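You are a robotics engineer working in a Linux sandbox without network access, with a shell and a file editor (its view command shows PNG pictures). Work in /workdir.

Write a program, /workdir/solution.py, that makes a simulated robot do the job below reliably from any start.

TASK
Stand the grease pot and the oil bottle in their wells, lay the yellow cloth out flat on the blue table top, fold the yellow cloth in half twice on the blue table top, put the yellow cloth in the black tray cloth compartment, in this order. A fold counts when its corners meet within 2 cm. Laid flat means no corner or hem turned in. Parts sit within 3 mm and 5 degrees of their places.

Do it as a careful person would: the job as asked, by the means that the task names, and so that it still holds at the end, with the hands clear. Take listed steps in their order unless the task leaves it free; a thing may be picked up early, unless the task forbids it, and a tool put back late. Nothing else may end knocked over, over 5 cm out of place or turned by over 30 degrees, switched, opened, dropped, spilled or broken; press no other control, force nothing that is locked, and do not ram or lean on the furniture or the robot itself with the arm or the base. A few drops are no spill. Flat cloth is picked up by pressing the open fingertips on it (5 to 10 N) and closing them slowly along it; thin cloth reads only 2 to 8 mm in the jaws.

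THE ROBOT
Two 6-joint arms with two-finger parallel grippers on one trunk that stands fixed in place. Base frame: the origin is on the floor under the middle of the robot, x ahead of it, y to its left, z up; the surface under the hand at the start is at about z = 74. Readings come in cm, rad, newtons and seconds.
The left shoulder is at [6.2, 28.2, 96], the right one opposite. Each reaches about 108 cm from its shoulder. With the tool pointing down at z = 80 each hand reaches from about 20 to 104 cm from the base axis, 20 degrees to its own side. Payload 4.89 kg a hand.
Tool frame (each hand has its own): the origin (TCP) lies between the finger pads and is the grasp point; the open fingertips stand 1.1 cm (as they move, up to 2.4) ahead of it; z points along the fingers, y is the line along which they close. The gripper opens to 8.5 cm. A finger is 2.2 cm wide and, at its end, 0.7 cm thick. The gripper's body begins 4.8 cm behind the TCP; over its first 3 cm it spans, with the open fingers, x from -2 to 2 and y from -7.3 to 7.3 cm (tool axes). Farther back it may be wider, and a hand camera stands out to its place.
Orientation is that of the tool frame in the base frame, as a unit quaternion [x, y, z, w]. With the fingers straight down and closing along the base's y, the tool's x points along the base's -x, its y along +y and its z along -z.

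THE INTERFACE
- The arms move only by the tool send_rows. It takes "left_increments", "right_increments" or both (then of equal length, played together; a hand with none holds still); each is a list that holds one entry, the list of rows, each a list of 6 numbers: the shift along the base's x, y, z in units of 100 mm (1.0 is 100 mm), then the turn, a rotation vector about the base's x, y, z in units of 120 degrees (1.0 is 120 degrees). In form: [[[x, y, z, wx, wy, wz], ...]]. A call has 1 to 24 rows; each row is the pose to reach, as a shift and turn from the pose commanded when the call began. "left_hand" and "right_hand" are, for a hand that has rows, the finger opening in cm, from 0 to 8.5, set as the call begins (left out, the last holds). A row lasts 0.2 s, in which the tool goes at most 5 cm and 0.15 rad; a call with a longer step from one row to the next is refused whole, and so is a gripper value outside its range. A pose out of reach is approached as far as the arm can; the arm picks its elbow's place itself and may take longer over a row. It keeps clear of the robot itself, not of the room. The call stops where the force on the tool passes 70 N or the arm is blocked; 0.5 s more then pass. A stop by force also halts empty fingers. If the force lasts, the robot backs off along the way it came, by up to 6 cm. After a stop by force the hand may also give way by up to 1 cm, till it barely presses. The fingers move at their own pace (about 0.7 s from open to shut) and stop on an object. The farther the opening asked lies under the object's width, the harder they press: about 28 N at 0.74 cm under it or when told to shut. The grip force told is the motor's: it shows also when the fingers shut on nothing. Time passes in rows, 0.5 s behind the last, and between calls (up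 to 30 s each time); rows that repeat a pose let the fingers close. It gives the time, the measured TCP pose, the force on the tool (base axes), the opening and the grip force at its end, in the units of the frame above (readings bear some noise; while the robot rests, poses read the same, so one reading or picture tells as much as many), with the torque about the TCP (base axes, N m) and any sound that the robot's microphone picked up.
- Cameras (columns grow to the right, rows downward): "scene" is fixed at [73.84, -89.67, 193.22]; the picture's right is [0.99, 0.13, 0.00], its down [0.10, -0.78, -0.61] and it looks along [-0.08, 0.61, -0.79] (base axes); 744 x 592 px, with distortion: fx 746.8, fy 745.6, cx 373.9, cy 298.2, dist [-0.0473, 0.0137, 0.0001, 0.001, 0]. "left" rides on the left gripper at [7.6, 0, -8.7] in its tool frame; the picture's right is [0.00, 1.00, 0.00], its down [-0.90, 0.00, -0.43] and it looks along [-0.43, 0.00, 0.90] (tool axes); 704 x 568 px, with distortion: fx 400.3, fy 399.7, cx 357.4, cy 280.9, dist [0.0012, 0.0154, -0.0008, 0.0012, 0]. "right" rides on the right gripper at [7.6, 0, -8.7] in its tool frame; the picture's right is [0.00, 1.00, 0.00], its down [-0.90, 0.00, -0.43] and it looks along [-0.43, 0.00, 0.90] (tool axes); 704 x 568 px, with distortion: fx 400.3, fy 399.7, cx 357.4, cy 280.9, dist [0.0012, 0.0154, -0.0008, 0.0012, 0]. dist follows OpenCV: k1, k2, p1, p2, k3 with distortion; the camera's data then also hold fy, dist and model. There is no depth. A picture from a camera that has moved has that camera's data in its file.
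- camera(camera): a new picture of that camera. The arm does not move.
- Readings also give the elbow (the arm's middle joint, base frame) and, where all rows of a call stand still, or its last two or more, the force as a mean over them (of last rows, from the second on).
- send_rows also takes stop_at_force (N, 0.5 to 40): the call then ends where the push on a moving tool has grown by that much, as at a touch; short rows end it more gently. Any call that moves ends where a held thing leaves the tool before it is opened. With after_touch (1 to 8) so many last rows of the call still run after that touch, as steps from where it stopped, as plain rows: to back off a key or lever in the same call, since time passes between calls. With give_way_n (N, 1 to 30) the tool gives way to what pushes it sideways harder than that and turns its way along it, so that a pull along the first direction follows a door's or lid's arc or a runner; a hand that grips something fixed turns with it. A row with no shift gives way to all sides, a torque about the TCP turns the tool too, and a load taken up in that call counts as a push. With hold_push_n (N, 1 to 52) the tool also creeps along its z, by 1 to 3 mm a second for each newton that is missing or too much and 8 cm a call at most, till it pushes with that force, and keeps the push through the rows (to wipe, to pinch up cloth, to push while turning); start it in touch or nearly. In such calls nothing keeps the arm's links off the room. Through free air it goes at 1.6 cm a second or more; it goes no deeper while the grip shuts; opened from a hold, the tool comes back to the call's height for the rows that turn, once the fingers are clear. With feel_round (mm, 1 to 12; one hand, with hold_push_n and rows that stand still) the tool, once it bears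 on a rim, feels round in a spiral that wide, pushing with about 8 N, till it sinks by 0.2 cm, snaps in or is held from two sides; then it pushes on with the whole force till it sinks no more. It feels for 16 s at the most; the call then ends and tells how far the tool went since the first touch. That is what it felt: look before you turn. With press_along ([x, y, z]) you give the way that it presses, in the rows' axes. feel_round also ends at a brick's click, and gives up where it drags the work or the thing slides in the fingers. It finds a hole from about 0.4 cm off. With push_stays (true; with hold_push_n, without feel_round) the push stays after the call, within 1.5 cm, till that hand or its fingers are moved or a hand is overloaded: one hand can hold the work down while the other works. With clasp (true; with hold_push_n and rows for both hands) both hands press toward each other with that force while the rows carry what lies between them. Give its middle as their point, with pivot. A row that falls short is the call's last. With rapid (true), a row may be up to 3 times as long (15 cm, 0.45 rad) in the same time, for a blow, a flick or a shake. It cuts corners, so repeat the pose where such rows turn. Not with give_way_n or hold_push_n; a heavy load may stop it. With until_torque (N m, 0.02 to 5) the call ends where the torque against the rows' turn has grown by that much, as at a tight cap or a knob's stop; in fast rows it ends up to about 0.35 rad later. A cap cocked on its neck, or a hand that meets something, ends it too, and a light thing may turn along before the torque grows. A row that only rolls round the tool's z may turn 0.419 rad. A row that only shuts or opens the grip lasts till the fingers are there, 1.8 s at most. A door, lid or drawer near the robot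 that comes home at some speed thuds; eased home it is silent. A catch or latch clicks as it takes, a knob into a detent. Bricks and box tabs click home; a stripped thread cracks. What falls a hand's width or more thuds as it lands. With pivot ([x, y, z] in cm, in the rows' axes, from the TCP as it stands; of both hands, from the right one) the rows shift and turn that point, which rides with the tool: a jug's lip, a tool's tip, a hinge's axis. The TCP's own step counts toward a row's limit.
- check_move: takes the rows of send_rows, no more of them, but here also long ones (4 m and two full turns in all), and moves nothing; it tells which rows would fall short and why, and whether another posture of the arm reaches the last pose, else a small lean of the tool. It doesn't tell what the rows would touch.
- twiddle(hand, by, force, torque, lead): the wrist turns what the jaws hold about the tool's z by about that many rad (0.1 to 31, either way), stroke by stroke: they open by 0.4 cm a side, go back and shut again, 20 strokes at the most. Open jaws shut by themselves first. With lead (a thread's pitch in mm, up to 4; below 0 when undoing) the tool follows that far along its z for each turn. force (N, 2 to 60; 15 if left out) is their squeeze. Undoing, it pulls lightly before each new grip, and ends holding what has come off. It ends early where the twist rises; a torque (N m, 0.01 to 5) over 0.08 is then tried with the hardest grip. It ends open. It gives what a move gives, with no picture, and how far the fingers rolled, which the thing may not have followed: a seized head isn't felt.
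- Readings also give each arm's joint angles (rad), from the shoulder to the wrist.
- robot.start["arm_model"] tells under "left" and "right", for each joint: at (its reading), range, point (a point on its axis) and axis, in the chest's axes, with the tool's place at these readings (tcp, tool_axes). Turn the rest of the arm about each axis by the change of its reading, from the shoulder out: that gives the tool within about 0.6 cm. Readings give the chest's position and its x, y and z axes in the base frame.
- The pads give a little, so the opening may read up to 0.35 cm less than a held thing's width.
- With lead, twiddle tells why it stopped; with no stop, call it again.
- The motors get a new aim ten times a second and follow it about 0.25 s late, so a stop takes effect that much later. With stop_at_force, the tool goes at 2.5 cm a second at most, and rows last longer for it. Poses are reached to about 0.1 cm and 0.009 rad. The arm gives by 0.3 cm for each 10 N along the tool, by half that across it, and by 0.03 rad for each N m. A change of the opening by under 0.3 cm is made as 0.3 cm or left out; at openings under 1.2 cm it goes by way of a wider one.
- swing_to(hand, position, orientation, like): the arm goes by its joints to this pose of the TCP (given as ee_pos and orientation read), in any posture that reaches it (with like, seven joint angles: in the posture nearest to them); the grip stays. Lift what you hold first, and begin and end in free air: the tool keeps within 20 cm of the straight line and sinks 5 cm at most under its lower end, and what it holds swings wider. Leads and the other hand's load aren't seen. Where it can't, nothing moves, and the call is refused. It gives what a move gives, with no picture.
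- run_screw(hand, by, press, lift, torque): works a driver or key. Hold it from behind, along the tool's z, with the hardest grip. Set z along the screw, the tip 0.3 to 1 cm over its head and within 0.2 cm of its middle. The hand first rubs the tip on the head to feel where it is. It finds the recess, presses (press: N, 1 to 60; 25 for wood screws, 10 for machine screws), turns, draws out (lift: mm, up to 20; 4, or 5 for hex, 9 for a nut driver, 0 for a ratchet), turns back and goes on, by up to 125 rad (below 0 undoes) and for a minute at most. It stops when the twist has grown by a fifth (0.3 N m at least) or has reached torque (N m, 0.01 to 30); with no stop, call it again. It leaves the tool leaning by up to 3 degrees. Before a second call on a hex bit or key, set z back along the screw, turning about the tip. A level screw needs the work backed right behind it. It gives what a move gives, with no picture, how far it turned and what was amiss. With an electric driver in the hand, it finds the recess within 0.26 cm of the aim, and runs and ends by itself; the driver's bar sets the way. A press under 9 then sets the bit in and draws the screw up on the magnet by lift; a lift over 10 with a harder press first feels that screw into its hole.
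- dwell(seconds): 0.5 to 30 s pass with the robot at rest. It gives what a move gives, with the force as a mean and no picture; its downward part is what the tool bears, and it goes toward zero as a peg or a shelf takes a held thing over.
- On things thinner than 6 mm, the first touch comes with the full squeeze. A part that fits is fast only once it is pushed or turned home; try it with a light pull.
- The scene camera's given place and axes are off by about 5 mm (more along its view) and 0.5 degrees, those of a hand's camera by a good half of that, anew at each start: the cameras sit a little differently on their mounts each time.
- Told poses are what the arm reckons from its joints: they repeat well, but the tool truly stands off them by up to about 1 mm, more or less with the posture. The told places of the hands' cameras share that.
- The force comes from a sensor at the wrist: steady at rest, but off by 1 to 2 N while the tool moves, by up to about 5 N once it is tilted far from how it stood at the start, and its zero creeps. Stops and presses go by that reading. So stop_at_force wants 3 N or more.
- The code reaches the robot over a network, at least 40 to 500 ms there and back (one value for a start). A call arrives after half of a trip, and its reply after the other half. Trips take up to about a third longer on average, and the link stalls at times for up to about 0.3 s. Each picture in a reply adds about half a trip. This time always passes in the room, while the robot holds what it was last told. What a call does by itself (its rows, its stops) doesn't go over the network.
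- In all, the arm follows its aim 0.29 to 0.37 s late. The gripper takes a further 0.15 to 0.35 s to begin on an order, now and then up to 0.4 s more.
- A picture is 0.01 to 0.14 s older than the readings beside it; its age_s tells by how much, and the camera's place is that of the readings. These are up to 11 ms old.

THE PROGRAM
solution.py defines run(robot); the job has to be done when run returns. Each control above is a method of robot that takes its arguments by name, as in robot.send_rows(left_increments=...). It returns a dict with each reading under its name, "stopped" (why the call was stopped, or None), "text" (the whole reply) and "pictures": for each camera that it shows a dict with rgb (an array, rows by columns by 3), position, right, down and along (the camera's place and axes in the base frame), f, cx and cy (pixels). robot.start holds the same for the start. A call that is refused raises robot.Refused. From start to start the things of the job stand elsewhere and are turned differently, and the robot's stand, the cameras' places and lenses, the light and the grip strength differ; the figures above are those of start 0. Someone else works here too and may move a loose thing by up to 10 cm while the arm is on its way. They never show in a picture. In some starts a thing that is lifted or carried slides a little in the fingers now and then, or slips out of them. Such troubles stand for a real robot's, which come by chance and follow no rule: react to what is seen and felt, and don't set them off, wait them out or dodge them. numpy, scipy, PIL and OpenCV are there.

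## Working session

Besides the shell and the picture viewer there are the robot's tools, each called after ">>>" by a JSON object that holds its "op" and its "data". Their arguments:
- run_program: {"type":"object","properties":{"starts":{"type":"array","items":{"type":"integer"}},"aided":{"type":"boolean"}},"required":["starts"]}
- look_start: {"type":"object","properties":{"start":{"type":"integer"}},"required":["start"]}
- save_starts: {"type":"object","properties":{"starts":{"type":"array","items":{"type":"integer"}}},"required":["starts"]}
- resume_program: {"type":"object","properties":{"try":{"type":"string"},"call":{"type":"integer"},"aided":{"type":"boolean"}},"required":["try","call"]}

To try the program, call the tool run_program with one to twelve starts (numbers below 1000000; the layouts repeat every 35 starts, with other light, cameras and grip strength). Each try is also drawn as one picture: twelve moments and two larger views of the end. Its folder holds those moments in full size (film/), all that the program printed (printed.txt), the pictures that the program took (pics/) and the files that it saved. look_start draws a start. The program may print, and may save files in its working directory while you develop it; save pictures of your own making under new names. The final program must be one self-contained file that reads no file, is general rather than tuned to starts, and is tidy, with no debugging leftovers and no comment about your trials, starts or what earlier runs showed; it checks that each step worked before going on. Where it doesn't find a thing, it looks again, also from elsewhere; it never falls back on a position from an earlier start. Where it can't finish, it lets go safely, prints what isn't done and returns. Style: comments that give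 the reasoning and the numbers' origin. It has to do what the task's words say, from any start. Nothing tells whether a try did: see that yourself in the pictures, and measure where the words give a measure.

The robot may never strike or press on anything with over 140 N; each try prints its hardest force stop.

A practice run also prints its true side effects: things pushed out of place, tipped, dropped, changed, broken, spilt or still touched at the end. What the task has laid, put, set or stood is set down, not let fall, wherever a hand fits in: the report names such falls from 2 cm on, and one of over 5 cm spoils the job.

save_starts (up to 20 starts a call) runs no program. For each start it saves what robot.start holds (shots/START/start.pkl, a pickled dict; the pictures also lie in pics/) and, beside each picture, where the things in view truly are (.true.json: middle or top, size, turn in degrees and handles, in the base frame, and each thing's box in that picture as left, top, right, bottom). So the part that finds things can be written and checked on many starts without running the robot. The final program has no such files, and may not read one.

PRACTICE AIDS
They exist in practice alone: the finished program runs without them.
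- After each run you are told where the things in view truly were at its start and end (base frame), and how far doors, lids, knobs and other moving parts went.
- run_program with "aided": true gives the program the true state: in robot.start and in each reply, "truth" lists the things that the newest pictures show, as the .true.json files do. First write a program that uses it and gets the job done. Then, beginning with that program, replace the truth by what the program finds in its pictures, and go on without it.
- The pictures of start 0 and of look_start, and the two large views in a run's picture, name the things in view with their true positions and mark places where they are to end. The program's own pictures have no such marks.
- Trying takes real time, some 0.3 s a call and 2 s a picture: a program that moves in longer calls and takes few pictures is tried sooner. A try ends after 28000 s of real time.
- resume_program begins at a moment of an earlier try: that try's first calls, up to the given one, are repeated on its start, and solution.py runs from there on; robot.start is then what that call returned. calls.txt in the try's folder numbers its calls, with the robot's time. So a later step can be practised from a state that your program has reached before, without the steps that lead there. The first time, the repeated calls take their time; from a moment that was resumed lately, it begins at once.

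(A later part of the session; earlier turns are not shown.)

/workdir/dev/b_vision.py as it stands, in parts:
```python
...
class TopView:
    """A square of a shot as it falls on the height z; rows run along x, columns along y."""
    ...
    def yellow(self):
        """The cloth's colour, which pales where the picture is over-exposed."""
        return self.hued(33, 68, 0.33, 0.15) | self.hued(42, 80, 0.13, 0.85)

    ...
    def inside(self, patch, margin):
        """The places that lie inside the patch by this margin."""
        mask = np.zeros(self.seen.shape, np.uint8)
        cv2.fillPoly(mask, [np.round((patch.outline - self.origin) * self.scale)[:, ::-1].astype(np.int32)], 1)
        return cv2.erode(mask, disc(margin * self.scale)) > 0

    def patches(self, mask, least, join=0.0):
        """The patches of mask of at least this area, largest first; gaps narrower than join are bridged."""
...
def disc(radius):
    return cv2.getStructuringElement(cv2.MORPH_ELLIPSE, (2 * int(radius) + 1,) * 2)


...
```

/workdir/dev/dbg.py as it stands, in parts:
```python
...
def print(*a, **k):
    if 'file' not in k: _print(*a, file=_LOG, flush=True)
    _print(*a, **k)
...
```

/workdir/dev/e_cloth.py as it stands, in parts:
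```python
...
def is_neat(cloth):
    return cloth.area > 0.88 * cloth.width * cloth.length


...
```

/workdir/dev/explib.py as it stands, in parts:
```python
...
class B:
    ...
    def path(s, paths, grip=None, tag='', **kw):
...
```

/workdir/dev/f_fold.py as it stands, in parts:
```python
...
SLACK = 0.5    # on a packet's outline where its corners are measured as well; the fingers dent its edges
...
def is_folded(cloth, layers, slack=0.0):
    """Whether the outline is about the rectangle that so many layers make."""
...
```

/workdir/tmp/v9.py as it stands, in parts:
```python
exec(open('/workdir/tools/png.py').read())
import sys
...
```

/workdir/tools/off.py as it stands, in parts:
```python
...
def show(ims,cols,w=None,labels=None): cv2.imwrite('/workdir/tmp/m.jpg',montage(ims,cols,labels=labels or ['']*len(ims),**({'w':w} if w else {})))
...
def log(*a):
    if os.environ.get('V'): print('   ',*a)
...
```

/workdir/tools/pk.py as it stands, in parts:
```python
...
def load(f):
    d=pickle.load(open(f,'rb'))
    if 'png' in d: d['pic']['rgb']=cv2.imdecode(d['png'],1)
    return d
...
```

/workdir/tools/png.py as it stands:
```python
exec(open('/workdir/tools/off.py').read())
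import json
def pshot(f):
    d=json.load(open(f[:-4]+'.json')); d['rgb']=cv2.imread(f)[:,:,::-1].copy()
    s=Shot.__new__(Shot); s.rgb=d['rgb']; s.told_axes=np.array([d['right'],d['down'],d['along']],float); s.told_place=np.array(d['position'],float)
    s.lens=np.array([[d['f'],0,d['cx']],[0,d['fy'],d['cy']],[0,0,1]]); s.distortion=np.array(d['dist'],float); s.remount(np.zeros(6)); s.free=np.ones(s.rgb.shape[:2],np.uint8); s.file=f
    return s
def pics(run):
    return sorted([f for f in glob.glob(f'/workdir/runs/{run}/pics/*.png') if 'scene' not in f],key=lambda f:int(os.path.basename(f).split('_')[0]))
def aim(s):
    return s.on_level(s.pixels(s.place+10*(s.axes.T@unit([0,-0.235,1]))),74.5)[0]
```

```bash
cd /workdir; cat dev/f_fold.py
```

```text
# ---------------------------------------------------------------------------
# Folding. One side of the cloth is pinched up, carried over in an arc and laid
# on the other side, whose corners the hands look at on the way.
# ---------------------------------------------------------------------------

HALF = CLOTH_SIDE / 2
LAYER = 0.125  # what each layer adds to the height at which the outline is seen
SLACK = 0.5    # on a packet's outline where its corners are measured as well; the fingers dent its edges


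class Halving(NamedTuple):
    """One of the two folds."""
    way: np.ndarray
    layers: int     # afterwards
    pinches: tuple
    least: float    # what the jaws read at least when they hold all the layers
    lag: float      # by how much the lower half is still the longer when the hands look, if it is to end even
    limit: float    # how far apart the corners may lie


# The corners are to meet within 2 cm, and the height of the layers takes up part of that.
FIRST = Halving(-AHEAD, 2, (PLAIN, LEANING, SCOOP), EMPTY, 0.8, 1.3)
SECOND = Halving(-left_of(AHEAD), 4, (SCOOP,), 0.2, 2.4, 1.6)


class Carry(NamedTuple):
    """One place on the side that is carried over."""
    start: np.ndarray   # where the edge is pinched
    goal: np.ndarray    # where that place is to lie
    corner: np.ndarray  # next to the goal; the hand looks at it on the way
    aside: np.ndarray   # along the side, towards that corner
    length: float       # of the edge that is halved there


class Fold(NamedTuple):
    carries: dict  # by hand
    grips: dict
    way: np.ndarray
    lean: float    # of the fingers as they let go

    def releases(self, shifts=None):
        """Where the hands let go, if the goals have moved by shifts."""
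        places, starts = [], [grip.poses()[1][:2] for grip in self.grips.values()]
        for (hand, carry), start in zip(self.carries.items(), starts):
            places.append(carry.goal + ((start - carry.start) @ carry.aside) * carry.aside
                          - self.grips[hand].pinches[0].holds() * self.way + (shifts[hand] if shifts else 0))
        # A hem that is pulled taut between two hands would spring back when let go.
        excess = max(dist(places[0], places[-1]) - dist(starts[0], starts[-1]) + 0.1, 0) * unit(places[-1] - places[0])
        return dict(zip(self.carries, (places[0] + excess / 2, places[-1] - excess / 2)))

    def arcs(self, shifts=None):
        """The poses from grip to release. The cloth hangs straight under the fingers, so that it drags nothing along."""
        arcs, low = {}, release_height(self.lean)
        for hand, release in self.releases(shifts).items():
            grip = self.grips[hand].poses()[1]
            top = dist(grip[:2], release) / 2 - 1.5
            stations = [(0.02, 1.8, 0), (0.2, 0.45 * top, 0), (0.46, top, 0), (0.55, top - 0.5, 0.2),
                        (0.8, low + 0.4 * (top - low), 0.8), (0.88, low + 0.24 * (top - low), 0.9), (1, low, 1)]
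            arcs[hand] = [within_reach(hand, pose(grip[:2] + share * (release - grip[:2]), TABLE_Z + z, grip[3],
                                                  -leaning * self.lean * self.way)) for share, z, leaning in stations]
        return arcs


def carries_for(cloth, halving, off_middle):
    """The long side is taken by its ends, where a corner that hung free would curl under.

    The doubled cloth is stiff enough to be carried by its middle, which leaves its corners uncreased.
    Seen along the second fold's way, these corners are on the right.
    """
    right_goal, left_goal, left, right = Quadrangle(cloth).facing(halving.way)
    aside = unit(right + right_goal - left - left_goal)
    if halving is SECOND:
        goal = (right_goal + left_goal) / 2 + 0.3 * halving.way  # the outermost layer has the longest way round the crease
        return [Carry((right + left) / 2 + off_middle * aside, goal + off_middle * aside, right_goal, aside, dist(right, right_goal))]
    ahead = 0.2 * SECOND.way  # this layer will have the shortest way round the second crease
    return [Carry(start - 1.3 * out, goal - 1.3 * out + ahead, goal, out, dist(start, goal))
            for start, goal, out in ((right, right_goal, aside), (left, left_goal, -aside))]


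def plan_fold(bench, cloth, halving, off_middle=0.0):
    """Which hand takes which place, and how, or None. Leaning at the pinch is bad, and leaning at the release is good."""
    carries, plans = carries_for(cloth, halving, off_middle), []
    way = unit(sum(carry.goal - carry.start for carry in carries))
    for hands, turns, lean in itertools.product(itertools.permutations(HANDS, len(carries)),
                                                itertools.product((-1, 0, 1), repeat=len(carries)), LEANS):
        grips = {hand: Grip(hand, carry.start, way, -carry.aside, closing_along(way, turn * np.pi), halving.pinches)
                 for hand, carry, turn in zip(hands, carries, turns)}
        fold = Fold(dict(zip(hands, carries)), grips, way, lean)
        if (all(grip.possible(bench) for grip in grips.values())
                and passable(bench, {hand: grip.poses() for hand, grip in grips.items()}, 0) and passable(bench, fold.arcs(), 0.5)):
            plans.append((sum(6 * abs(grip.poses()[0][4:] @ grip.along) + fold.arcs()[hand][-1][4:] @ way
                              + (towards(grip.yaw) @ grip.along < 0) for hand, grip in grips.items()), fold))
    return min(plans, key=lambda plan: plan[0])[1] if plans else None


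def shift_of(shot, carry, way, lag):
    """How far the release has to move. What the shot does not show counts as being in place.

    The pinch drags the cloth along, which shows in the two hems at the corner. And it may have
    taken up less cloth than was meant; then the crease lies too far from that corner.
    """
    axes = np.array([way, carry.aside])

    def rim(z):
        view = TopView(shot, carry.corner - HALF / 2 * way, 30, z, 15)
        cloth = cv2.morphologyEx(view.yellow().astype(np.uint8), cv2.MORPH_OPEN, disc(2))
        edge = (cloth > cv2.erode(cloth, disc(1))) & (cv2.erode(view.seen.astype(np.uint8), disc(4)) > 0)
        return (view.places[edge] - carry.corner) @ axes.T

    def line(offsets, k, near, within):
        found = offsets[(np.abs(offsets[:, k] - near) < within) & (np.abs(offsets[:, 1 - k] - shift[1 - k] + 2.8) < 1.5), k]
        return np.median(found) if len(found) > 15 else near

    shift, hems = np.zeros(2), rim(CLOTH_Z + 0.1)
    for k in (0, 1, 0):
        shift[k] = line(hems, k, 0, 2.5)
    lower = shift[0] - line(rim(TABLE_Z + 0.8), 0, shift[0] - HALF - 0.8, 4)
    log('SHIFT', shift.round(2), round(2 * lower - carry.length, 2))  # DEV
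    return shift @ axes + np.clip(2 * lower - carry.length - lag, 0, 1.3) * way


def carry_over(bench, fold, lag):
    body = bench.body
    body.carry({hand: poses[:-1] for hand, poses in fold.arcs().items()}, speed=1.5)
    arcs = fold.arcs({hand: shift_of(bench.shoot(hand), carry, fold.way, lag) for hand, carry in fold.carries.items()})
    body.carry({hand: poses[-1:] for hand, poses in arcs.items()}, speed=1)
    log('HELD', [(body.gap(h), body.force(h).round(1).tolist()) for h in fold.grips])  # DEV
    let_go_of_hem(body, list(fold.grips), fold.way)


def find_folded(bench, near, layers, floor=TABLE_Z):
    return find_cloth(bench, near, 38, floor + LAYER * layers)


def has_flap(cloth):
    """A corner that is turned back shows its hem as a ridge well inside the outline; 60 points are some 2 cm of it."""
    return len(ridges_of(cloth, 3.5)) > 60


def is_folded(cloth, layers, slack=0.0):
    """Whether the outline is about the rectangle that so many layers make."""
    if not is_neat(cloth):
        return False
    quad = Quadrangle(cloth)
    excess = np.sort(quad.sides) - [HALF, HALF, 4 * HALF / layers, 4 * HALF / layers]
    log('FOLDED?', layers, excess.round(1), quad.missing.round(1), quad.dents.round(1), 'ridges', len(ridges_of(cloth, 1)), len(ridges_of(cloth, 3.5)))  # DEV
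    return np.abs(excess).max() < 1.8 + 2 * slack and quad.missing.max() < 1.5 + slack and quad.dents.max() < 1.2 + slack and not has_flap(cloth)


def stagger(view, corner, out, along):
    """Next to the corner, how far the innermost edge that shows lies behind the outline.

    A layer's edge is a thin line of shade or light, several times as sharp as the cloth's grain.
    """
    shade = np.log(view.rgb[..., :2].sum(axis=2) + 0.05)
    fine, coarse = (gaussian_filter(shade, np.where(np.abs(out) > 0.7, across, 5)) for across in (0.7, 2.5))
    depth, aside = (corner - view.places) @ out, (corner - view.places) @ along
    sharp, near = np.abs(fine - coarse), (depth < 4.5) & (np.abs(aside - 3) < 2.2)
    sharp = near & (sharp > max(0.006, 4.5 * np.median(sharp[(depth > 3.5) & (aside > 1.5)])))
    _, labels, stats, _ = cv2.connectedComponentsWithStats(cv2.dilate(sharp.astype(np.uint8), disc(1)))
    lines = sharp & (stats[labels, cv2.CC_STAT_WIDTH if abs(out[0]) > 0.7 else cv2.CC_STAT_HEIGHT] > 1.5 * view.scale)
    cloth = cv2.morphologyEx(view.yellow().astype(np.uint8), cv2.MORPH_OPEN, disc(2)) > 0
    strips = [near & (np.abs(aside - place) < 0.15) for place in np.arange(1.0, 2.7, 0.4)]
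    return np.median([depth[lines & strip].max(initial=-9) - depth[cloth & strip].min(initial=9) for strip in strips]) - 0.25


class Overlap(NamedTuple):
    """How the layers lie at one corner, along the fold's way and across it."""
    corner: np.ndarray
    axes: np.ndarray
    short: np.ndarray  # by how much the top layer ends inside the outline
    gaps: np.ndarray   # between the layers' corners

    def apart(self):
        return np.linalg.norm(self.gaps)


def overlap_at(bench, cloth, halving, k):
    """The layers at the k-th end of the open side.

    A top layer that ends short shows its edge in a close view. One that overhangs hides the others,
    but makes the outline longer by half as much, or wider by as much.
    """
    corners = Quadrangle(cloth).facing(halving.way)
    axes = np.array([unit(corners[k] - corners[3 - k]), unit(corners[k] - corners[k ^ 1])])
    shot = bench.look(bench.nearer(corners[k]), corners[k], 20, heading(-axes.sum(0)))
    view = TopView(shot, corners[k] - 2 * axes.sum(0), 9, cloth.view.z, 20)
    short = np.maximum([stagger(view, corners[k], *pair) for pair in (axes, axes[::-1])], 0)
    over = [2 * (dist(corners[k], corners[3 - k]) - HALF - 0.2), dist(corners[k], corners[k ^ 1]) - 4 * HALF / halving.layers - 0.5]
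    log('APART', halving.layers, k, np.round(short, 1), np.round(over, 1), true_apart(corners[k], axes))  # DEV
    if halving is SECOND and short[1] > max(over[1], 0) + 2.2:  # the packet would be wider if that were an edge and no wrinkle
        short[1] = 0
    return Overlap(corners[k], axes, short, np.maximum(short, over))


def settle_hem(bench, cloth, limit):
    """After the first fold, smooths the corners that the pinches have turned up, till they meet within limit; gives the outline."""
    report('carried2', cloth)  # DEV
    open_ends = {0: 0.0, 1: 0.0}  # with the gap along the fold's way
    for _ in range(3):
        if not is_neat(cloth):
            break
        corners = Quadrangle(cloth).facing(FIRST.way)
        for k, gap in open_ends.items():
            out, along = unit(corners[k] - corners[3 - k]), unit(corners[k ^ 1] - corners[k])
            smooth(bench, corners[k] + 1.05 * along, out, 3.8 + max(gap - 1, 0))
        cloth = find_folded(bench, cloth.middle, 2)
        report('smoothed2', cloth)  # DEV
        if is_folded(cloth, 2):
            overlaps = {k: overlap_at(bench, cloth, FIRST, k) for k in open_ends}
            open_ends = {k: overlap.gaps[0] for k, overlap in overlaps.items() if overlap.apart() > limit}
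            if not open_ends:
                return cloth
    raise Trouble("the corners of the first fold do not meet")


def draw_out(bench, overlap, floor):
    """Draws a top layer that ends short out to the others: shut fingertips that rub with 2 N take it along and leave the lowest."""
    body, shift = bench.body, np.r_[np.clip(overlap.short - 0.3, 0, 1.8) @ overlap.axes, 0, 0, 0, 0]
    spot = overlap.corner - (overlap.short + 2.5) @ overlap.axes
    starts = [(hand, raised(on_table(hand, spot, yaw), floor + 0.5 - TABLE_Z)) for hand in HANDS for yaw in np.linspace(-2, 2, 9)]
    starts = [(hand, p) for hand, p in starts if Arm(hand, p).fits and bench.room(hand, p + shift, 0) > 0.3]
    if starts:
        hand, start = min(starts, key=lambda choice: 10 * np.linalg.norm(choice[1][4:]) + 0.1 * abs(choice[1][3]) + Arm(*choice).stretch / 100)
        bench.travel({hand: raised(start, 2.5), other(hand): PARK[other(hand)]}, {hand: 0})
        body.move({hand: raised(start, -1.5)}, speed=0.5, stop_at_force=3)
        log('DRAW OUT', hand, start.round(1), body.at(hand).round(2), shift.round(1))  # DEV
        body.move({hand: body.at(hand) + shift}, speed=0.4, hold_push_n=2)
        body.move({hand: raised(body.at(hand), 5)}, speed=2)


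def even_out(bench, cloth, floor):
    """Draws the packet's top layer out while it ends over 1 cm short; gives the outline and how far the corners lie apart."""
    for draws_left in (2, 1, 0):
        if not is_folded(cloth, 4, SLACK):
            return cloth, np.inf
        overlap = overlap_at(bench, cloth, SECOND, 0)
        if np.linalg.norm(overlap.short) < 1 or not draws_left:
            return cloth, overlap.apart()
        draw_out(bench, overlap, floor)
        cloth = find_folded(bench, cloth.middle, 4, floor)
        stack('drawn')  # DEV


def settle_packet(bench, cloth, limit):
    """After the second fold, presses the open side flat till the corners meet within limit; gives the outline."""
    report('carried4', cloth)  # DEV
    for place in (HALF / 2, 2):  # where the pinch was, and next to the corners
        if not is_neat(cloth):
            break
        corners = Quadrangle(cloth).facing(SECOND.way)
        out, along = unit(corners[0] - corners[3]), unit(corners[1] - corners[0])
        press_down(bench, corners[0] + place * along, out)
        if place > 2:
            smooth(bench, corners[0] - unit(out - along), unit(out - along), 0, 1.1)
        cloth = find_folded(bench, cloth.middle, 4)
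        report('smoothed4', cloth)  # DEV
        if has_flap(cloth):
            break  # more pressing would only hide it
        cloth, apart = even_out(bench, cloth, TABLE_Z)
        if apart < limit and is_folded(cloth, 4):
            return cloth
    raise Trouble("the corners of the second fold do not meet")


def fold_in_half(bench, cloth, halving, leeway):
    """Gives the outline afterwards."""
    for off_middle in (0, 2.5, -2.5):  # a pinch that has failed leaves the edge dented there
        fold = plan_fold(bench, cloth, halving, off_middle)
        if fold is None:
            raise Trouble("the cloth lies out of reach for folding")
        log('FOLD plan', list(fold.grips), fold.lean, [g.poses()[0][3:].round(2).tolist() for g in fold.grips.values()], [a[-1][4:].round(2).tolist() for a in fold.arcs().values()])  # DEV
        idle = {hand: PARK[hand] for hand in HANDS if hand not in fold.grips and dist(bench.body.at(hand), PARK[hand]) > 1}
        if idle:
            bench.travel(idle)
        grips = take(bench, cloth, fold.grips, halving.least)
        if grips:
            carry_over(bench, fold._replace(grips=grips), halving.lag)
            cloth = find_folded(bench, cloth.middle + HALF / 2 * fold.way, halving.layers)
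            return (settle_hem if halving is FIRST else settle_packet)(bench, cloth, halving.limit + leeway)
        cloth = find_folded(bench, cloth.middle, halving.layers // 2)
        if not (unevenness(cloth) <= 1 if halving is FIRST else is_folded(cloth, 2)):
            break
    raise Trouble("the cloth cannot be pinched up for a fold")


# ---------------------------------------------------------------------------
# Putting the packet away. Pinched from above it would open, so one hand pins
# it while the other slides a finger under its folded edge, the nose; by that
# it is drawn over the tray's wall.
# ---------------------------------------------------------------------------

BITE = 3.0  # how far the fingers reach over and under the nose


class Wedge(NamedTuple):
    """The left hand's poses at the packet's nose."""
    nose: np.ndarray
    out: np.ndarray  # the way in which the nose points
    steep: float     # the fingers' lean as they meet the nose
    lean: float      # and as they grip it
    skew: float      # of the hand to that way
    gap: float = 3.0

    def at(self, inside, z=TABLE_Z, aside=0.0):
        """The pose with the lower finger's outer edge so far under the nose, at height z.

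        Laid flat, the 0.7 cm thick finger would trap the nose under its end. So it meets the nose steeply and then tips back.
        """
        lean = np.interp(inside, (0.3, 1.6), (self.steep, self.lean))
        reach, short, back = self.gap / 2 + 0.7, tips_short(self.gap), towards(heading(self.out) + self.skew)
        return pose(self.nose + aside * left_of(self.out) - inside * self.out - (reach * np.cos(lean) + short * np.sin(lean)) * back,
                    z + reach * np.sin(lean) - short * np.cos(lean), closing_along(back, 0), -lean * back)

    def sawing(self, z):
        """Sawing from side to side, the finger works its way under the nose instead of pushing it.

        It goes too far and comes back, which draws out the slack that it has pushed into the lowest layer.
        """
        strokes = [self.at(inside, z, 0.9 * (-1)**k * (0 < k < 12)) for k, inside in enumerate(np.linspace(-0.7, BITE + 1.2, 13))]
        return [self.at(-2, z), *strokes, self.at(BITE, z)]


def plan_wedge(bench, cloth):
    """The wedge, as flat and as square to the nose as leaves the wrist clear of the bottle, and the pinning hand's pose."""
    quad = Quadrangle(cloth)
    corners = quad.facing(bench.tray.axes[1])
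    out = -left_of(unit(corners[1] - corners[0]))
    offsets = cloth.outline - quad.middle
    nose = quad.middle + out * np.max(offsets[np.abs(offsets @ left_of(out)) < 1.5] @ out)
    stances = ((0.85, 0), (0.85, -0.1), (0.85, -0.2), (0.8, -0.2), (0.75, -0.3), (0.7, -0.4))
    for steep, stance, away in itertools.product((0.35, 0.5, 0.7), stances, (0.5, 0.6)):
        wedge = Wedge(nose, out, steep, *stance)
        pin = within_reach("right", pose(nose - 6 * out, TABLE_Z, closing_along(left_of(out), heading(out)), away * out))
        if passable(bench, {"left": [wedge.at(inside) for inside in (-2, 0.3, 1.6, BITE + 1.2)], "right": [pin] * 4}, 0.4):
            return wedge, pin
    raise Trouble("the folded cloth lies out of reach")


def take_by_nose(bench, cloth, wedge, pin):
    """Grips the packet's nose with the left hand; tells whether it holds."""
    body, pin_gap = bench.body, 5.0
    if not hover(bench, cloth, {"right": raised(pin, 10), "left": wedge.at(-4, TABLE_Z + 8)}, {"right": pin_gap, "left": wedge.gap}):
        return False
    body.move({"right": raised(pin, 3 - tips_short(pin_gap))})
    body.move({"right": raised(pin, -1.5)}, speed=0.5, stop_at_force=4)
    body.stay(["right"], 2, hold_push_n=4, push_stays=True)
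    body.move({"left": wedge.at(-2, TABLE_Z + 1)})
    body.move({"left": wedge.at(-2, TABLE_Z - 1)}, speed=0.5, stop_at_force=3)
    body.follow({"left": wedge.sawing(body.at("left")[2] - wedge.at(-2, 0)[2] + 0.05)}, speed=0.5)
    body.picture('left')  # DEV
    # The lower finger stays put as the jaws shut; rising, it would roll the outer layer round the nose.
    down = axes_of(body.at("left"))[:, 1]
    for gap, travel in ((2, 0.5), (1.3, 0.35), (0, 0.45)):
        body.send({"left": [[*map(float, -np.sign(down[2]) * travel * down / 10), 0, 0, 0]] * 2}, {"left": gap})
    log('WEDGED', wedge.steep, wedge.lean, wedge.skew, body.gap('left'), body.squeeze('left'))  # DEV
    body.follow(bench.ways_to({"right": PARK["right"]})[0])
    if holding(body, ["left"]):
        return True
    let_go_of_nose(body, wedge.out)
    return False


def let_go_of_nose(body, out):
    body.set_jaws({"left": 2.5})
    off = body.at("left") + [*(1.5 * out), 0.5, 0, 0, 0]
    backwards = np.r_[-axes_of(off)[:, 2], 0, 0, 0]
    body.follow({"left": [off, off + 5 * backwards, raised(off + 6 * backwards, 5)]}, speed=1)


def draw_into_tray(bench, wedge):
    """Draws the packet by its raised nose over the wall, with its open corners trailing, and lets go."""
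    body, across, tail = bench.body, bench.tray.axes[1], HALF - BITE
    start, back = body.at("left"), towards(heading(across) + wedge.skew)
    flat = np.linalg.norm(start[4:])
    stations = [(-4, 5, flat), (tail - 1.6, 5, flat), (tail + 0.4, 4.5, flat - 0.05), (tail + 2.25, 1.9, 0.7)]  # past the wall, height, lean
    way = [start + [*(0.3 * wedge.out), 1.5, 0, 0, 0], pose(start[:2] + 3 * wedge.out, TABLE_Z + 5, start[3], start[4:])]
    way += [pose(bench.tray.point((0, TRAY_LOW[1] + past)), TABLE_Z + z, closing_along(back, start[3]), -lean * back)
            for past, z, lean in stations]
    log('DRAW room', [round(min(bench.room('left', p) for p in between(a, b, 6)), 1) for a, b in zip([start] + way, way)])  # DEV
    body.carry({"left": way}, speed=1)
    let_go_of_nose(body, across)


def put_away(bench, cloth, leeway):
    for _ in range(3):
        for part in PARTS:  # measures anew where they and the tray stand
            in_well(bench, bench.nearer(bench.tray.origin), part)
        cloth = find_folded(bench, cloth.middle, 4)
        if not is_folded(cloth, 4, SLACK):
            break
        wedge, pin = plan_wedge(bench, cloth)
        if take_by_nose(bench, cloth, wedge, pin):
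            draw_into_tray(bench, wedge)
            bench.find_tray(bench.nearer(bench.tray.origin))
            floor = TRAY_FLOOR + 0.3  # the draw has loosened the layers
            cloth, apart = even_out(bench, find_folded(bench, bench.tray.origin, 4, floor), floor)
            log('IN TRAY', bench.tray.local(cloth.outline).min(0).round(1), bench.tray.local(cloth.outline).max(0).round(1)); stack('end')  # DEV
            if apart < SECOND.limit + leeway and bench.tray.inside(cloth.outline).min() > -0.2:
                return
            break
    raise Trouble("the cloth does not come to lie folded in its compartment")
```

```bash
cd /workdir; grep -n "def ridges_of" -A32 dev/*.py | grep -v solution_ | cut -d- -f3- | head -60; grep -n "def find_cloth" -A40 dev/e_cloth.py; grep -n "class Cloth" -A30 dev/e_cloth.py dev/b_vision.py dev/c_bench.py; cat tools/off.py; ls runs | tail -30
```

```text
dev/e_cloth.py:44:def ridges_of(cloth, margin):
    """The places, so far inside the outline, where the shade changes steeply; each stands for a square millimetre.

    On smooth cloth the brightness changes by under a half in a cm; at the edge of a flap by more than its whole.
    """
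    view = cloth.view
    shade = cv2.GaussianBlur(np.log(view.rgb.sum(axis=2) + 0.05), (0, 0), 1.2)
    return view.places[view.inside(cloth, margin) & (np.hypot(*np.gradient(shade)) * view.scale > 0.8)]


def evenly(outline, step=0.1):
    """The outline, anticlockwise, in equal steps."""
    ring = outline if cv2.contourArea(outline.astype(np.float32), True) > 0 else outline[::-1]
    ring = np.mean([np.roll(ring, k, axis=0) for k in (-1, 0, 1)], axis=0)
    ring = np.vstack([ring, ring[:1]])
    along = np.r_[0, np.cumsum(np.linalg.norm(np.diff(ring, axis=0), axis=1))]
    marks = np.arange(0, along[-1], step)
    return np.column_stack([np.interp(marks, along, column) for column in ring.T])


def line_through(points):
    """A point on the best line, its direction (from the first point to the last), and the scatter."""
    middle = points.mean(0)
    _, spreads, axes = np.linalg.svd(points - middle, full_matrices=False)
    return middle, axes[0] * np.sign(axes[0] @ (points[-1] - points[0])), spreads[1] / np.sqrt(len(points))


def crossing(a, b):
    """Where two lines from line_through meet."""
    return a[0] + a[1] * ((b[0] - a[0]) @ left_of(b[1])) / (a[1] @ left_of(b[1]))


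class Corner(NamedTuple):


20:def find_cloth(bench, near, height=46, z=CLOTH_Z):
21-    """The cloth's whole outline, seen from nearly straight above."""
22-    middle = (bench.low + bench.high) / 2
23-    elsewhere = [middle + offset for offset in ((0, -10), (-12, 15), (15, 10), (0, -25))]
24-    for attempt in range(7):
25-        # The picture reaches less far towards the robot than past the fingers.
26-        shot = bench.look(bench.nearer(near), near - [height / 20, 0], height)
27-        cloth = cloth_in(bench, shot, near, 90 if attempt else 70, z)
28-        if cloth is not None and cloth.whole and dist(cloth.middle, near) < 8:
29-            return cloth
30-        if cloth is None:
31-            near, height = elsewhere[attempt % len(elsewhere)], 58
32-        else:
33-            near, height = cloth.box.mean(0), height if cloth.whole else min(height + 7, 62)
34-    raise Trouble("the cloth is not to be seen in full")
35-
36-
37-def lies_as_seen(bench, hand, cloth, xy):
38-    """Whether the hand's camera shows no bare table round xy where the outline has cloth."""
39-    view = TopView(bench.shoot(hand), xy, 30, CLOTH_Z, 4)
40-    margin = 1.0 if is_neat(cloth) else 2.5  # a heap hides table behind it
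41-    return np.sum(view.inside(cloth, margin) & view.hued(185, 230, 0.1)) < 5 * view.scale**2
42-
43-
44-def ridges_of(cloth, margin):
45-    """The places, so far inside the outline, where the shade changes steeply; each stands for a square millimetre.
46-
47-    On smooth cloth the brightness changes by under a half in a cm; at the edge of a flap by more than its whole.
48-    """
49-    view = cloth.view
50-    shade = cv2.GaussianBlur(np.log(view.rgb.sum(axis=2) + 0.05), (0, 0), 1.2)
51-    return view.places[view.inside(cloth, margin) & (np.hypot(*np.gradient(shade)) * view.scale > 0.8)]
52-
53-
54-def evenly(outline, step=0.1):
55-    """The outline, anticlockwise, in equal steps."""
56-    ring = outline if cv2.contourArea(outline.astype(np.float32), True) > 0 else outline[::-1]
57-    ring = np.mean([np.roll(ring, k, axis=0) for k in (-1, 0, 1)], axis=0)
58-    ring = np.vstack([ring, ring[:1]])
59-    along = np.r_[0, np.cumsum(np.linalg.norm(np.diff(ring, axis=0), axis=1))]
60-    marks = np.arange(0, along[-1], step)
"offline: the program's parts, and saved pictures as Shots"
import sys,glob,pickle,os
sys.path.insert(0,'/workdir/tools')
from pk import load
from mont import montage
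for _f in ('a_core','b_vision','c_bench','d_parts','e_cloth','f_fold'):
    if os.path.exists(f'/workdir/dev/{_f}.py'): exec(compile(open(f'/workdir/dev/{_f}.py').read(),_f,'exec'))
np.set_printoptions(precision=2,suppress=True,linewidth=200)
class _R: pass
def shot(f,mount=None):
    d=load(f); r=_R(); r.start=d['reply']; b=Body(r); h='left' if '_left_' in os.path.basename(f) else 'right'
    s=Shot(d['pic'],b.at(h),b.gap(h),np.array(d.get('mount',np.zeros(6))) if mount is None else mount); s.hand=h; s.file=f; s.pose=b.at(h)
    s.truth={t['name']:t for t in d.get('truth') or []}
    return s
def shots(g): return [shot(f) for f in sorted(glob.glob(g))]
def runs(n): return sorted(glob.glob(f'/workdir/runs/{n}_*'),key=lambda d:int(d.split('start')[-1].split('_')[0]))
def img(v): return (np.clip(v.rgb[:,:,::-1],0,1)*255*np.where(v.seen,1,0.4)[...,None]).astype(np.uint8).copy()
def px(v,xy): return tuple(int(round(t)) for t in ((np.asarray(xy)[:2]-v.origin)*v.scale)[::-1])
def show(ims,cols,w=None,labels=None): cv2.imwrite('/workdir/tmp/m.jpg',montage(ims,cols,labels=labels or ['']*len(ims),**({'w':w} if w else {})))
TRUTH={}; DEV={}
def log(*a):
    if os.environ.get('V'): print('   ',*a)
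def own_offsets(*a): return ''
def nearest_own(x): return None
def cloth_truth(): return None
def bench_of(f):
    d=load(f); b=Bench(None); b.low,b.high=d['bench']['low'],d['bench']['high']; t=d['bench']['tray']; b.tray=t and Tray(t['origin'],t['turn']); return b
def true_apart(*a): return ""
072_start837
072_start839
072_start840
072_start841
072_start842
073_start900
073_start901
073_start902
073_start903
073_start904
073_start905
073_start906
073_start907
073_start908
073_start909
073_start910
073_start911
074_start909
075_start909
076_start909
077_start912
077_start913
077_start914
077_start915
077_start916
077_start917
077_start918
077_start919
077_start920
077_start921
```

```bash
cd /workdir; grep -n "class TopView" -A50 dev/b_vision.py; grep -n "def is_neat" -A10 dev/e_cloth.py; grep -n "def cloth_in\|def outline_of\|def cloth_of" -A25 dev/*.py | grep -v solution_ | head -60
```

```text
83:class TopView:
84-    """A square of a shot as it falls on the height z; rows run along x, columns along y."""
85-
86-    def __init__(self, shot, middle, size, z, scale):
87-        self.shot, self.z, self.scale = shot, z, scale
88-        self.origin = np.asarray(middle, float) - size / 2
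89-        steps = np.arange(int(size * scale)) / scale
90-        x, y = np.meshgrid(self.origin[0] + steps, self.origin[1] + steps, indexing="ij")
91-        where = shot.pixels(np.dstack([x, y, np.full(x.shape, z)])).astype(np.float32)
92-        smooth = cv2.GaussianBlur(shot.rgb.astype(np.float32) / 255, (0, 0), 0.7)
93-        self.rgb = cv2.remap(smooth, where, None, cv2.INTER_LINEAR, borderMode=cv2.BORDER_REPLICATE)
94-        self.seen = cv2.remap(shot.free, where, None, cv2.INTER_NEAREST) > 0
95-        self.hue, self.colour, self.light = cv2.split(cv2.cvtColor(self.rgb, cv2.COLOR_RGB2HSV))
96-        self.places = np.dstack([x, y])
97-
98-    def hued(self, low, high, colour, light=0.12):
99-        """The places whose hue lies from low to high degrees, at this saturation or more."""
100-        return self.seen & ((self.hue - low) % 360 < high - low) & (self.colour > colour) & (self.light > light)
101-
102-    def yellow(self):
103-        """The cloth's colour, which pales where the picture is over-exposed."""
104-        return self.hued(33, 68, 0.33, 0.15) | self.hued(42, 80, 0.13, 0.85)
105-
106-    def within(self, low, high):
107-        return np.all((self.places > low) & (self.places < high), axis=2)
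108-
109-    def inside(self, patch, margin):
110-        """The places that lie inside the patch by this margin."""
111-        mask = np.zeros(self.seen.shape, np.uint8)
112-        cv2.fillPoly(mask, [np.round((patch.outline - self.origin) * self.scale)[:, ::-1].astype(np.int32)], 1)
113-        return cv2.erode(mask, disc(margin * self.scale)) > 0
114-
115-    def patches(self, mask, least, join=0.0):
116-        """The patches of mask of at least this area, largest first; gaps narrower than join are bridged."""
117-        mask = mask.astype(np.uint8)
118-        if join:
119-            mask = cv2.morphologyEx(mask, cv2.MORPH_CLOSE, disc(join / 2 * self.scale))
120-        hidden = cv2.dilate((~self.seen).astype(np.uint8), disc(2), borderValue=1)
121-        found = [Patch(self, self.origin + c[:, 0, ::-1] / self.scale, not hidden[c[:, 0, 1], c[:, 0, 0]].any())
122-                 for c in cv2.findContours(mask, cv2.RETR_EXTERNAL, cv2.CHAIN_APPROX_NONE)[0]
123-                 if cv2.contourArea(c) >= least * self.scale**2]
124-        return sorted(found, key=lambda patch: -patch.area)
125-
126-
127-def disc(radius):
128-    return cv2.getStructuringElement(cv2.MORPH_ELLIPSE, (2 * int(radius) + 1,) * 2)
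129-
130-
131-class Patch:
132-    """An outline on the level of a top view; whole tells that none of it is out of sight."""
133-
126:def is_neat(cloth):
127-    return cloth.area > 0.88 * cloth.width * cloth.length
128-
129-
130-def is_open(cloth):
131-    return cloth.area > 0.9 * CLOTH_SIDE**2 and is_neat(cloth)
132-
133-
134-def unevenness(cloth):
135-    """1 or less where the cloth lies flat: all of it shows, with straight hems and four corners."""
136-    if not is_open(cloth):
dev/e_cloth.py:12:def cloth_in(bench, shot, near, size=70, z=CLOTH_Z):
dev/e_cloth.py-13-    """The cloth's outline in the shot, or None. The bounds keep the cork top and the bottle out."""
dev/e_cloth.py-14-    view = TopView(shot, near, size, z, 10)
dev/e_cloth.py-15-    mask = view.yellow() & view.within(bench.low - 4, bench.high - [0, 1.5])
dev/e_cloth.py-16-    patches = view.patches(cv2.morphologyEx(mask.astype(np.uint8), cv2.MORPH_OPEN, disc(1)), 60, join=0.4)
dev/e_cloth.py-17-    return patches[0] if patches else None
dev/e_cloth.py-18-
dev/e_cloth.py-19-
dev/e_cloth.py-20-def find_cloth(bench, near, height=46, z=CLOTH_Z):
dev/e_cloth.py-21-    """The cloth's whole outline, seen from nearly straight above."""
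dev/e_cloth.py-22-    middle = (bench.low + bench.high) / 2
dev/e_cloth.py-23-    elsewhere = [middle + offset for offset in ((0, -10), (-12, 15), (15, 10), (0, -25))]
dev/e_cloth.py-24-    for attempt in range(7):
dev/e_cloth.py-25-        # The picture reaches less far towards the robot than past the fingers.
dev/e_cloth.py-26-        shot = bench.look(bench.nearer(near), near - [height / 20, 0], height)
dev/e_cloth.py-27-        cloth = cloth_in(bench, shot, near, 90 if attempt else 70, z)
dev/e_cloth.py-28-        if cloth is not None and cloth.whole and dist(cloth.middle, near) < 8:
dev/e_cloth.py-29-            return cloth
dev/e_cloth.py-30-        if cloth is None:
dev/e_cloth.py-31-            near, height = elsewhere[attempt % len(elsewhere)], 58
dev/e_cloth.py-32-        else:
dev/e_cloth.py-33-            near, height = cloth.box.mean(0), height if cloth.whole else min(height + 7, 62)
dev/e_cloth.py-34-    raise Trouble("the cloth is not to be seen in full")
dev/e_cloth.py-35-
dev/e_cloth.py-36-
dev/e_cloth.py-37-def lies_as_seen(bench, hand, cloth, xy):
--
--
```

```bash
cd /workdir; cat > tmp/v10.py <<'E'
exec(open('/workdir/tools/png.py').read())
import pickle
from multiprocessing import Pool
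def one(f):
    s=pshot(f); v=TopView(s,aim(s)+[2,0],40,74.6,10)
    ps=v.patches(cv2.morphologyEx(v.yellow().astype(np.uint8),cv2.MORPH_OPEN,disc(1)),60,join=0.4)
    ps=[p for p in ps if 150<p.area<330]
    if not ps: return None
    c=ps[0]
    if not c.whole or not is_neat(c) or c.length>20: return None
    try: fo=is_folded(c,4,SLACK)
    except Exception as e: fo=None
    shade=cv2.GaussianBlur(np.log(v.rgb.sum(axis=2)+0.05),(0,0),1.2); g=np.hypot(*np.gradient(shade))*v.scale
    ins=v.inside(c,3.5)
    cnt=[int((ins&(g>t)).sum()) for t in (0.8,0.6,0.5,0.4,0.3)]
    w=TopView(s,c.middle,20,74.6,10)
    return dict(f=f,cnt=cnt,fo=fo,im=(np.clip(w.rgb,0,1)*255).astype(np.uint8),mid=c.middle)
F=[]
for r in sorted(glob.glob('/workdir/runs/07[37]_start*')):
    for f in pics(os.path.basename(r)):
        if round(json.load(open(f[:-4]+'.json'))['position'][2]-74)==38: F.append(f)
with Pool(8) as p: R=[r for r in p.map(one,F) if r]
pickle.dump(R,open('/workdir/tmp/pk38.pkl','wb'))
R.sort(key=lambda r:-r['cnt'][2])
for r in R[:60]: print(r['f'].split('/')[3][-3:],os.path.basename(r['f']),r['cnt'],r['fo'])
print(len(R))
show([r['im'] for r in R[:48]],8,w=230,labels=[r['f'].split('/')[3][-3:]+' '+os.path.basename(r['f']).split('_')[0]+' %d %d %d'%(r['cnt'][0],r['cnt'][2],r['cnt'][3]) for r in R[:48]])
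E
time python3 tmp/v10.py
```

```text
920 780_right.png [276, 492, 629, 853, 1144] False
911 362_right.png [325, 470, 622, 892, 1207] False
915 1247_right.png [125, 325, 605, 784, 950] False
902 346_right.png [206, 384, 582, 754, 966] False
919 345_right.png [166, 331, 474, 659, 1107] False
915 1297_left.png [249, 378, 472, 577, 830] False
905 1541_right.png [139, 297, 455, 641, 969] False
905 1245_right.png [159, 288, 410, 475, 572] False
905 1230_right.png [136, 291, 352, 434, 536] False
905 1557_right.png [93, 191, 319, 447, 663] False
907 997_right.png [95, 165, 273, 430, 682] False
902 362_right.png [0, 144, 236, 322, 455] True
902 371_right.png [0, 91, 179, 259, 351] True
912 371_left.png [6, 93, 156, 231, 404] True
908 460_right.png [0, 21, 87, 222, 412] True
912 319_right.png [20, 55, 71, 127, 300] True
902 383_right.png [0, 11, 67, 155, 294] True
912 335_right.png [19, 38, 49, 107, 222] True
912 343_right.png [8, 24, 45, 118, 236] True
909 403_right.png [0, 16, 44, 86, 132] True
919 396_left.png [0, 0, 6, 49, 186] True
901 970_right.png [0, 0, 3, 41, 238] True
919 369_right.png [0, 0, 1, 22, 47] True
900 338_right.png [0, 0, 0, 0, 0] True
900 354_right.png [0, 0, 0, 0, 0] True
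900 362_right.png [0, 0, 0, 0, 0] True
900 389_right.png [0, 0, 0, 0, 0] True
901 526_right.png [0, 0, 0, 12, 49] True
901 541_right.png [0, 0, 0, 9, 52] True
901 553_right.png [0, 0, 0, 4, 47] True
901 564_right.png [0, 0, 0, 9, 53] True
901 985_right.png [0, 0, 0, 0, 0] True
901 994_right.png [0, 0, 0, 0, 0] True
901 1019_left.png [0, 0, 0, 0, 0] True
902 1162_right.png [0, 0, 0, 0, 0] True
902 1177_right.png [0, 0, 0, 0, 0] True
902 1186_right.png [0, 0, 0, 0, 0] True
902 1211_left.png [0, 0, 0, 0, 0] True
903 363_right.png [0, 0, 0, 0, 0] True
903 379_right.png [0, 0, 0, 0, 0] True
903 387_right.png [0, 0, 0, 0, 0] True
903 414_left.png [0, 0, 0, 0, 0] True
904 900_right.png [0, 0, 0, 1, 50] True
904 915_right.png [0, 0, 0, 0, 0] True
904 923_right.png [0, 0, 0, 0, 0] True
905 2362_right.png [0, 0, 0, 46, 122] True
905 2377_right.png [0, 0, 0, 0, 0] True
905 2385_right.png [0, 0, 0, 0, 0] True
906 643_right.png [0, 0, 0, 0, 0] True
906 658_right.png [0, 0, 0, 0, 0] True
906 667_right.png [0, 0, 0, 0, 0] True
906 693_left.png [0, 0, 0, 23, 128] True
907 1012_right.png [0, 0, 0, 0, 0] True
907 1021_right.png [0, 0, 0, 0, 0] True
907 1046_left.png [0, 0, 0, 0, 24] True
908 476_right.png [0, 0, 0, 0, 0] True
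908 485_right.png [0, 0, 0, 0, 0] True
908 494_right.png [0, 0, 0, 0, 0] True
908 723_right.png [0, 0, 0, 7, 54] True
908 738_right.png [0, 0, 0, 0, 0] True
113
real	0m11.242s
user	0m17.228s
sys	0m1.591s
```

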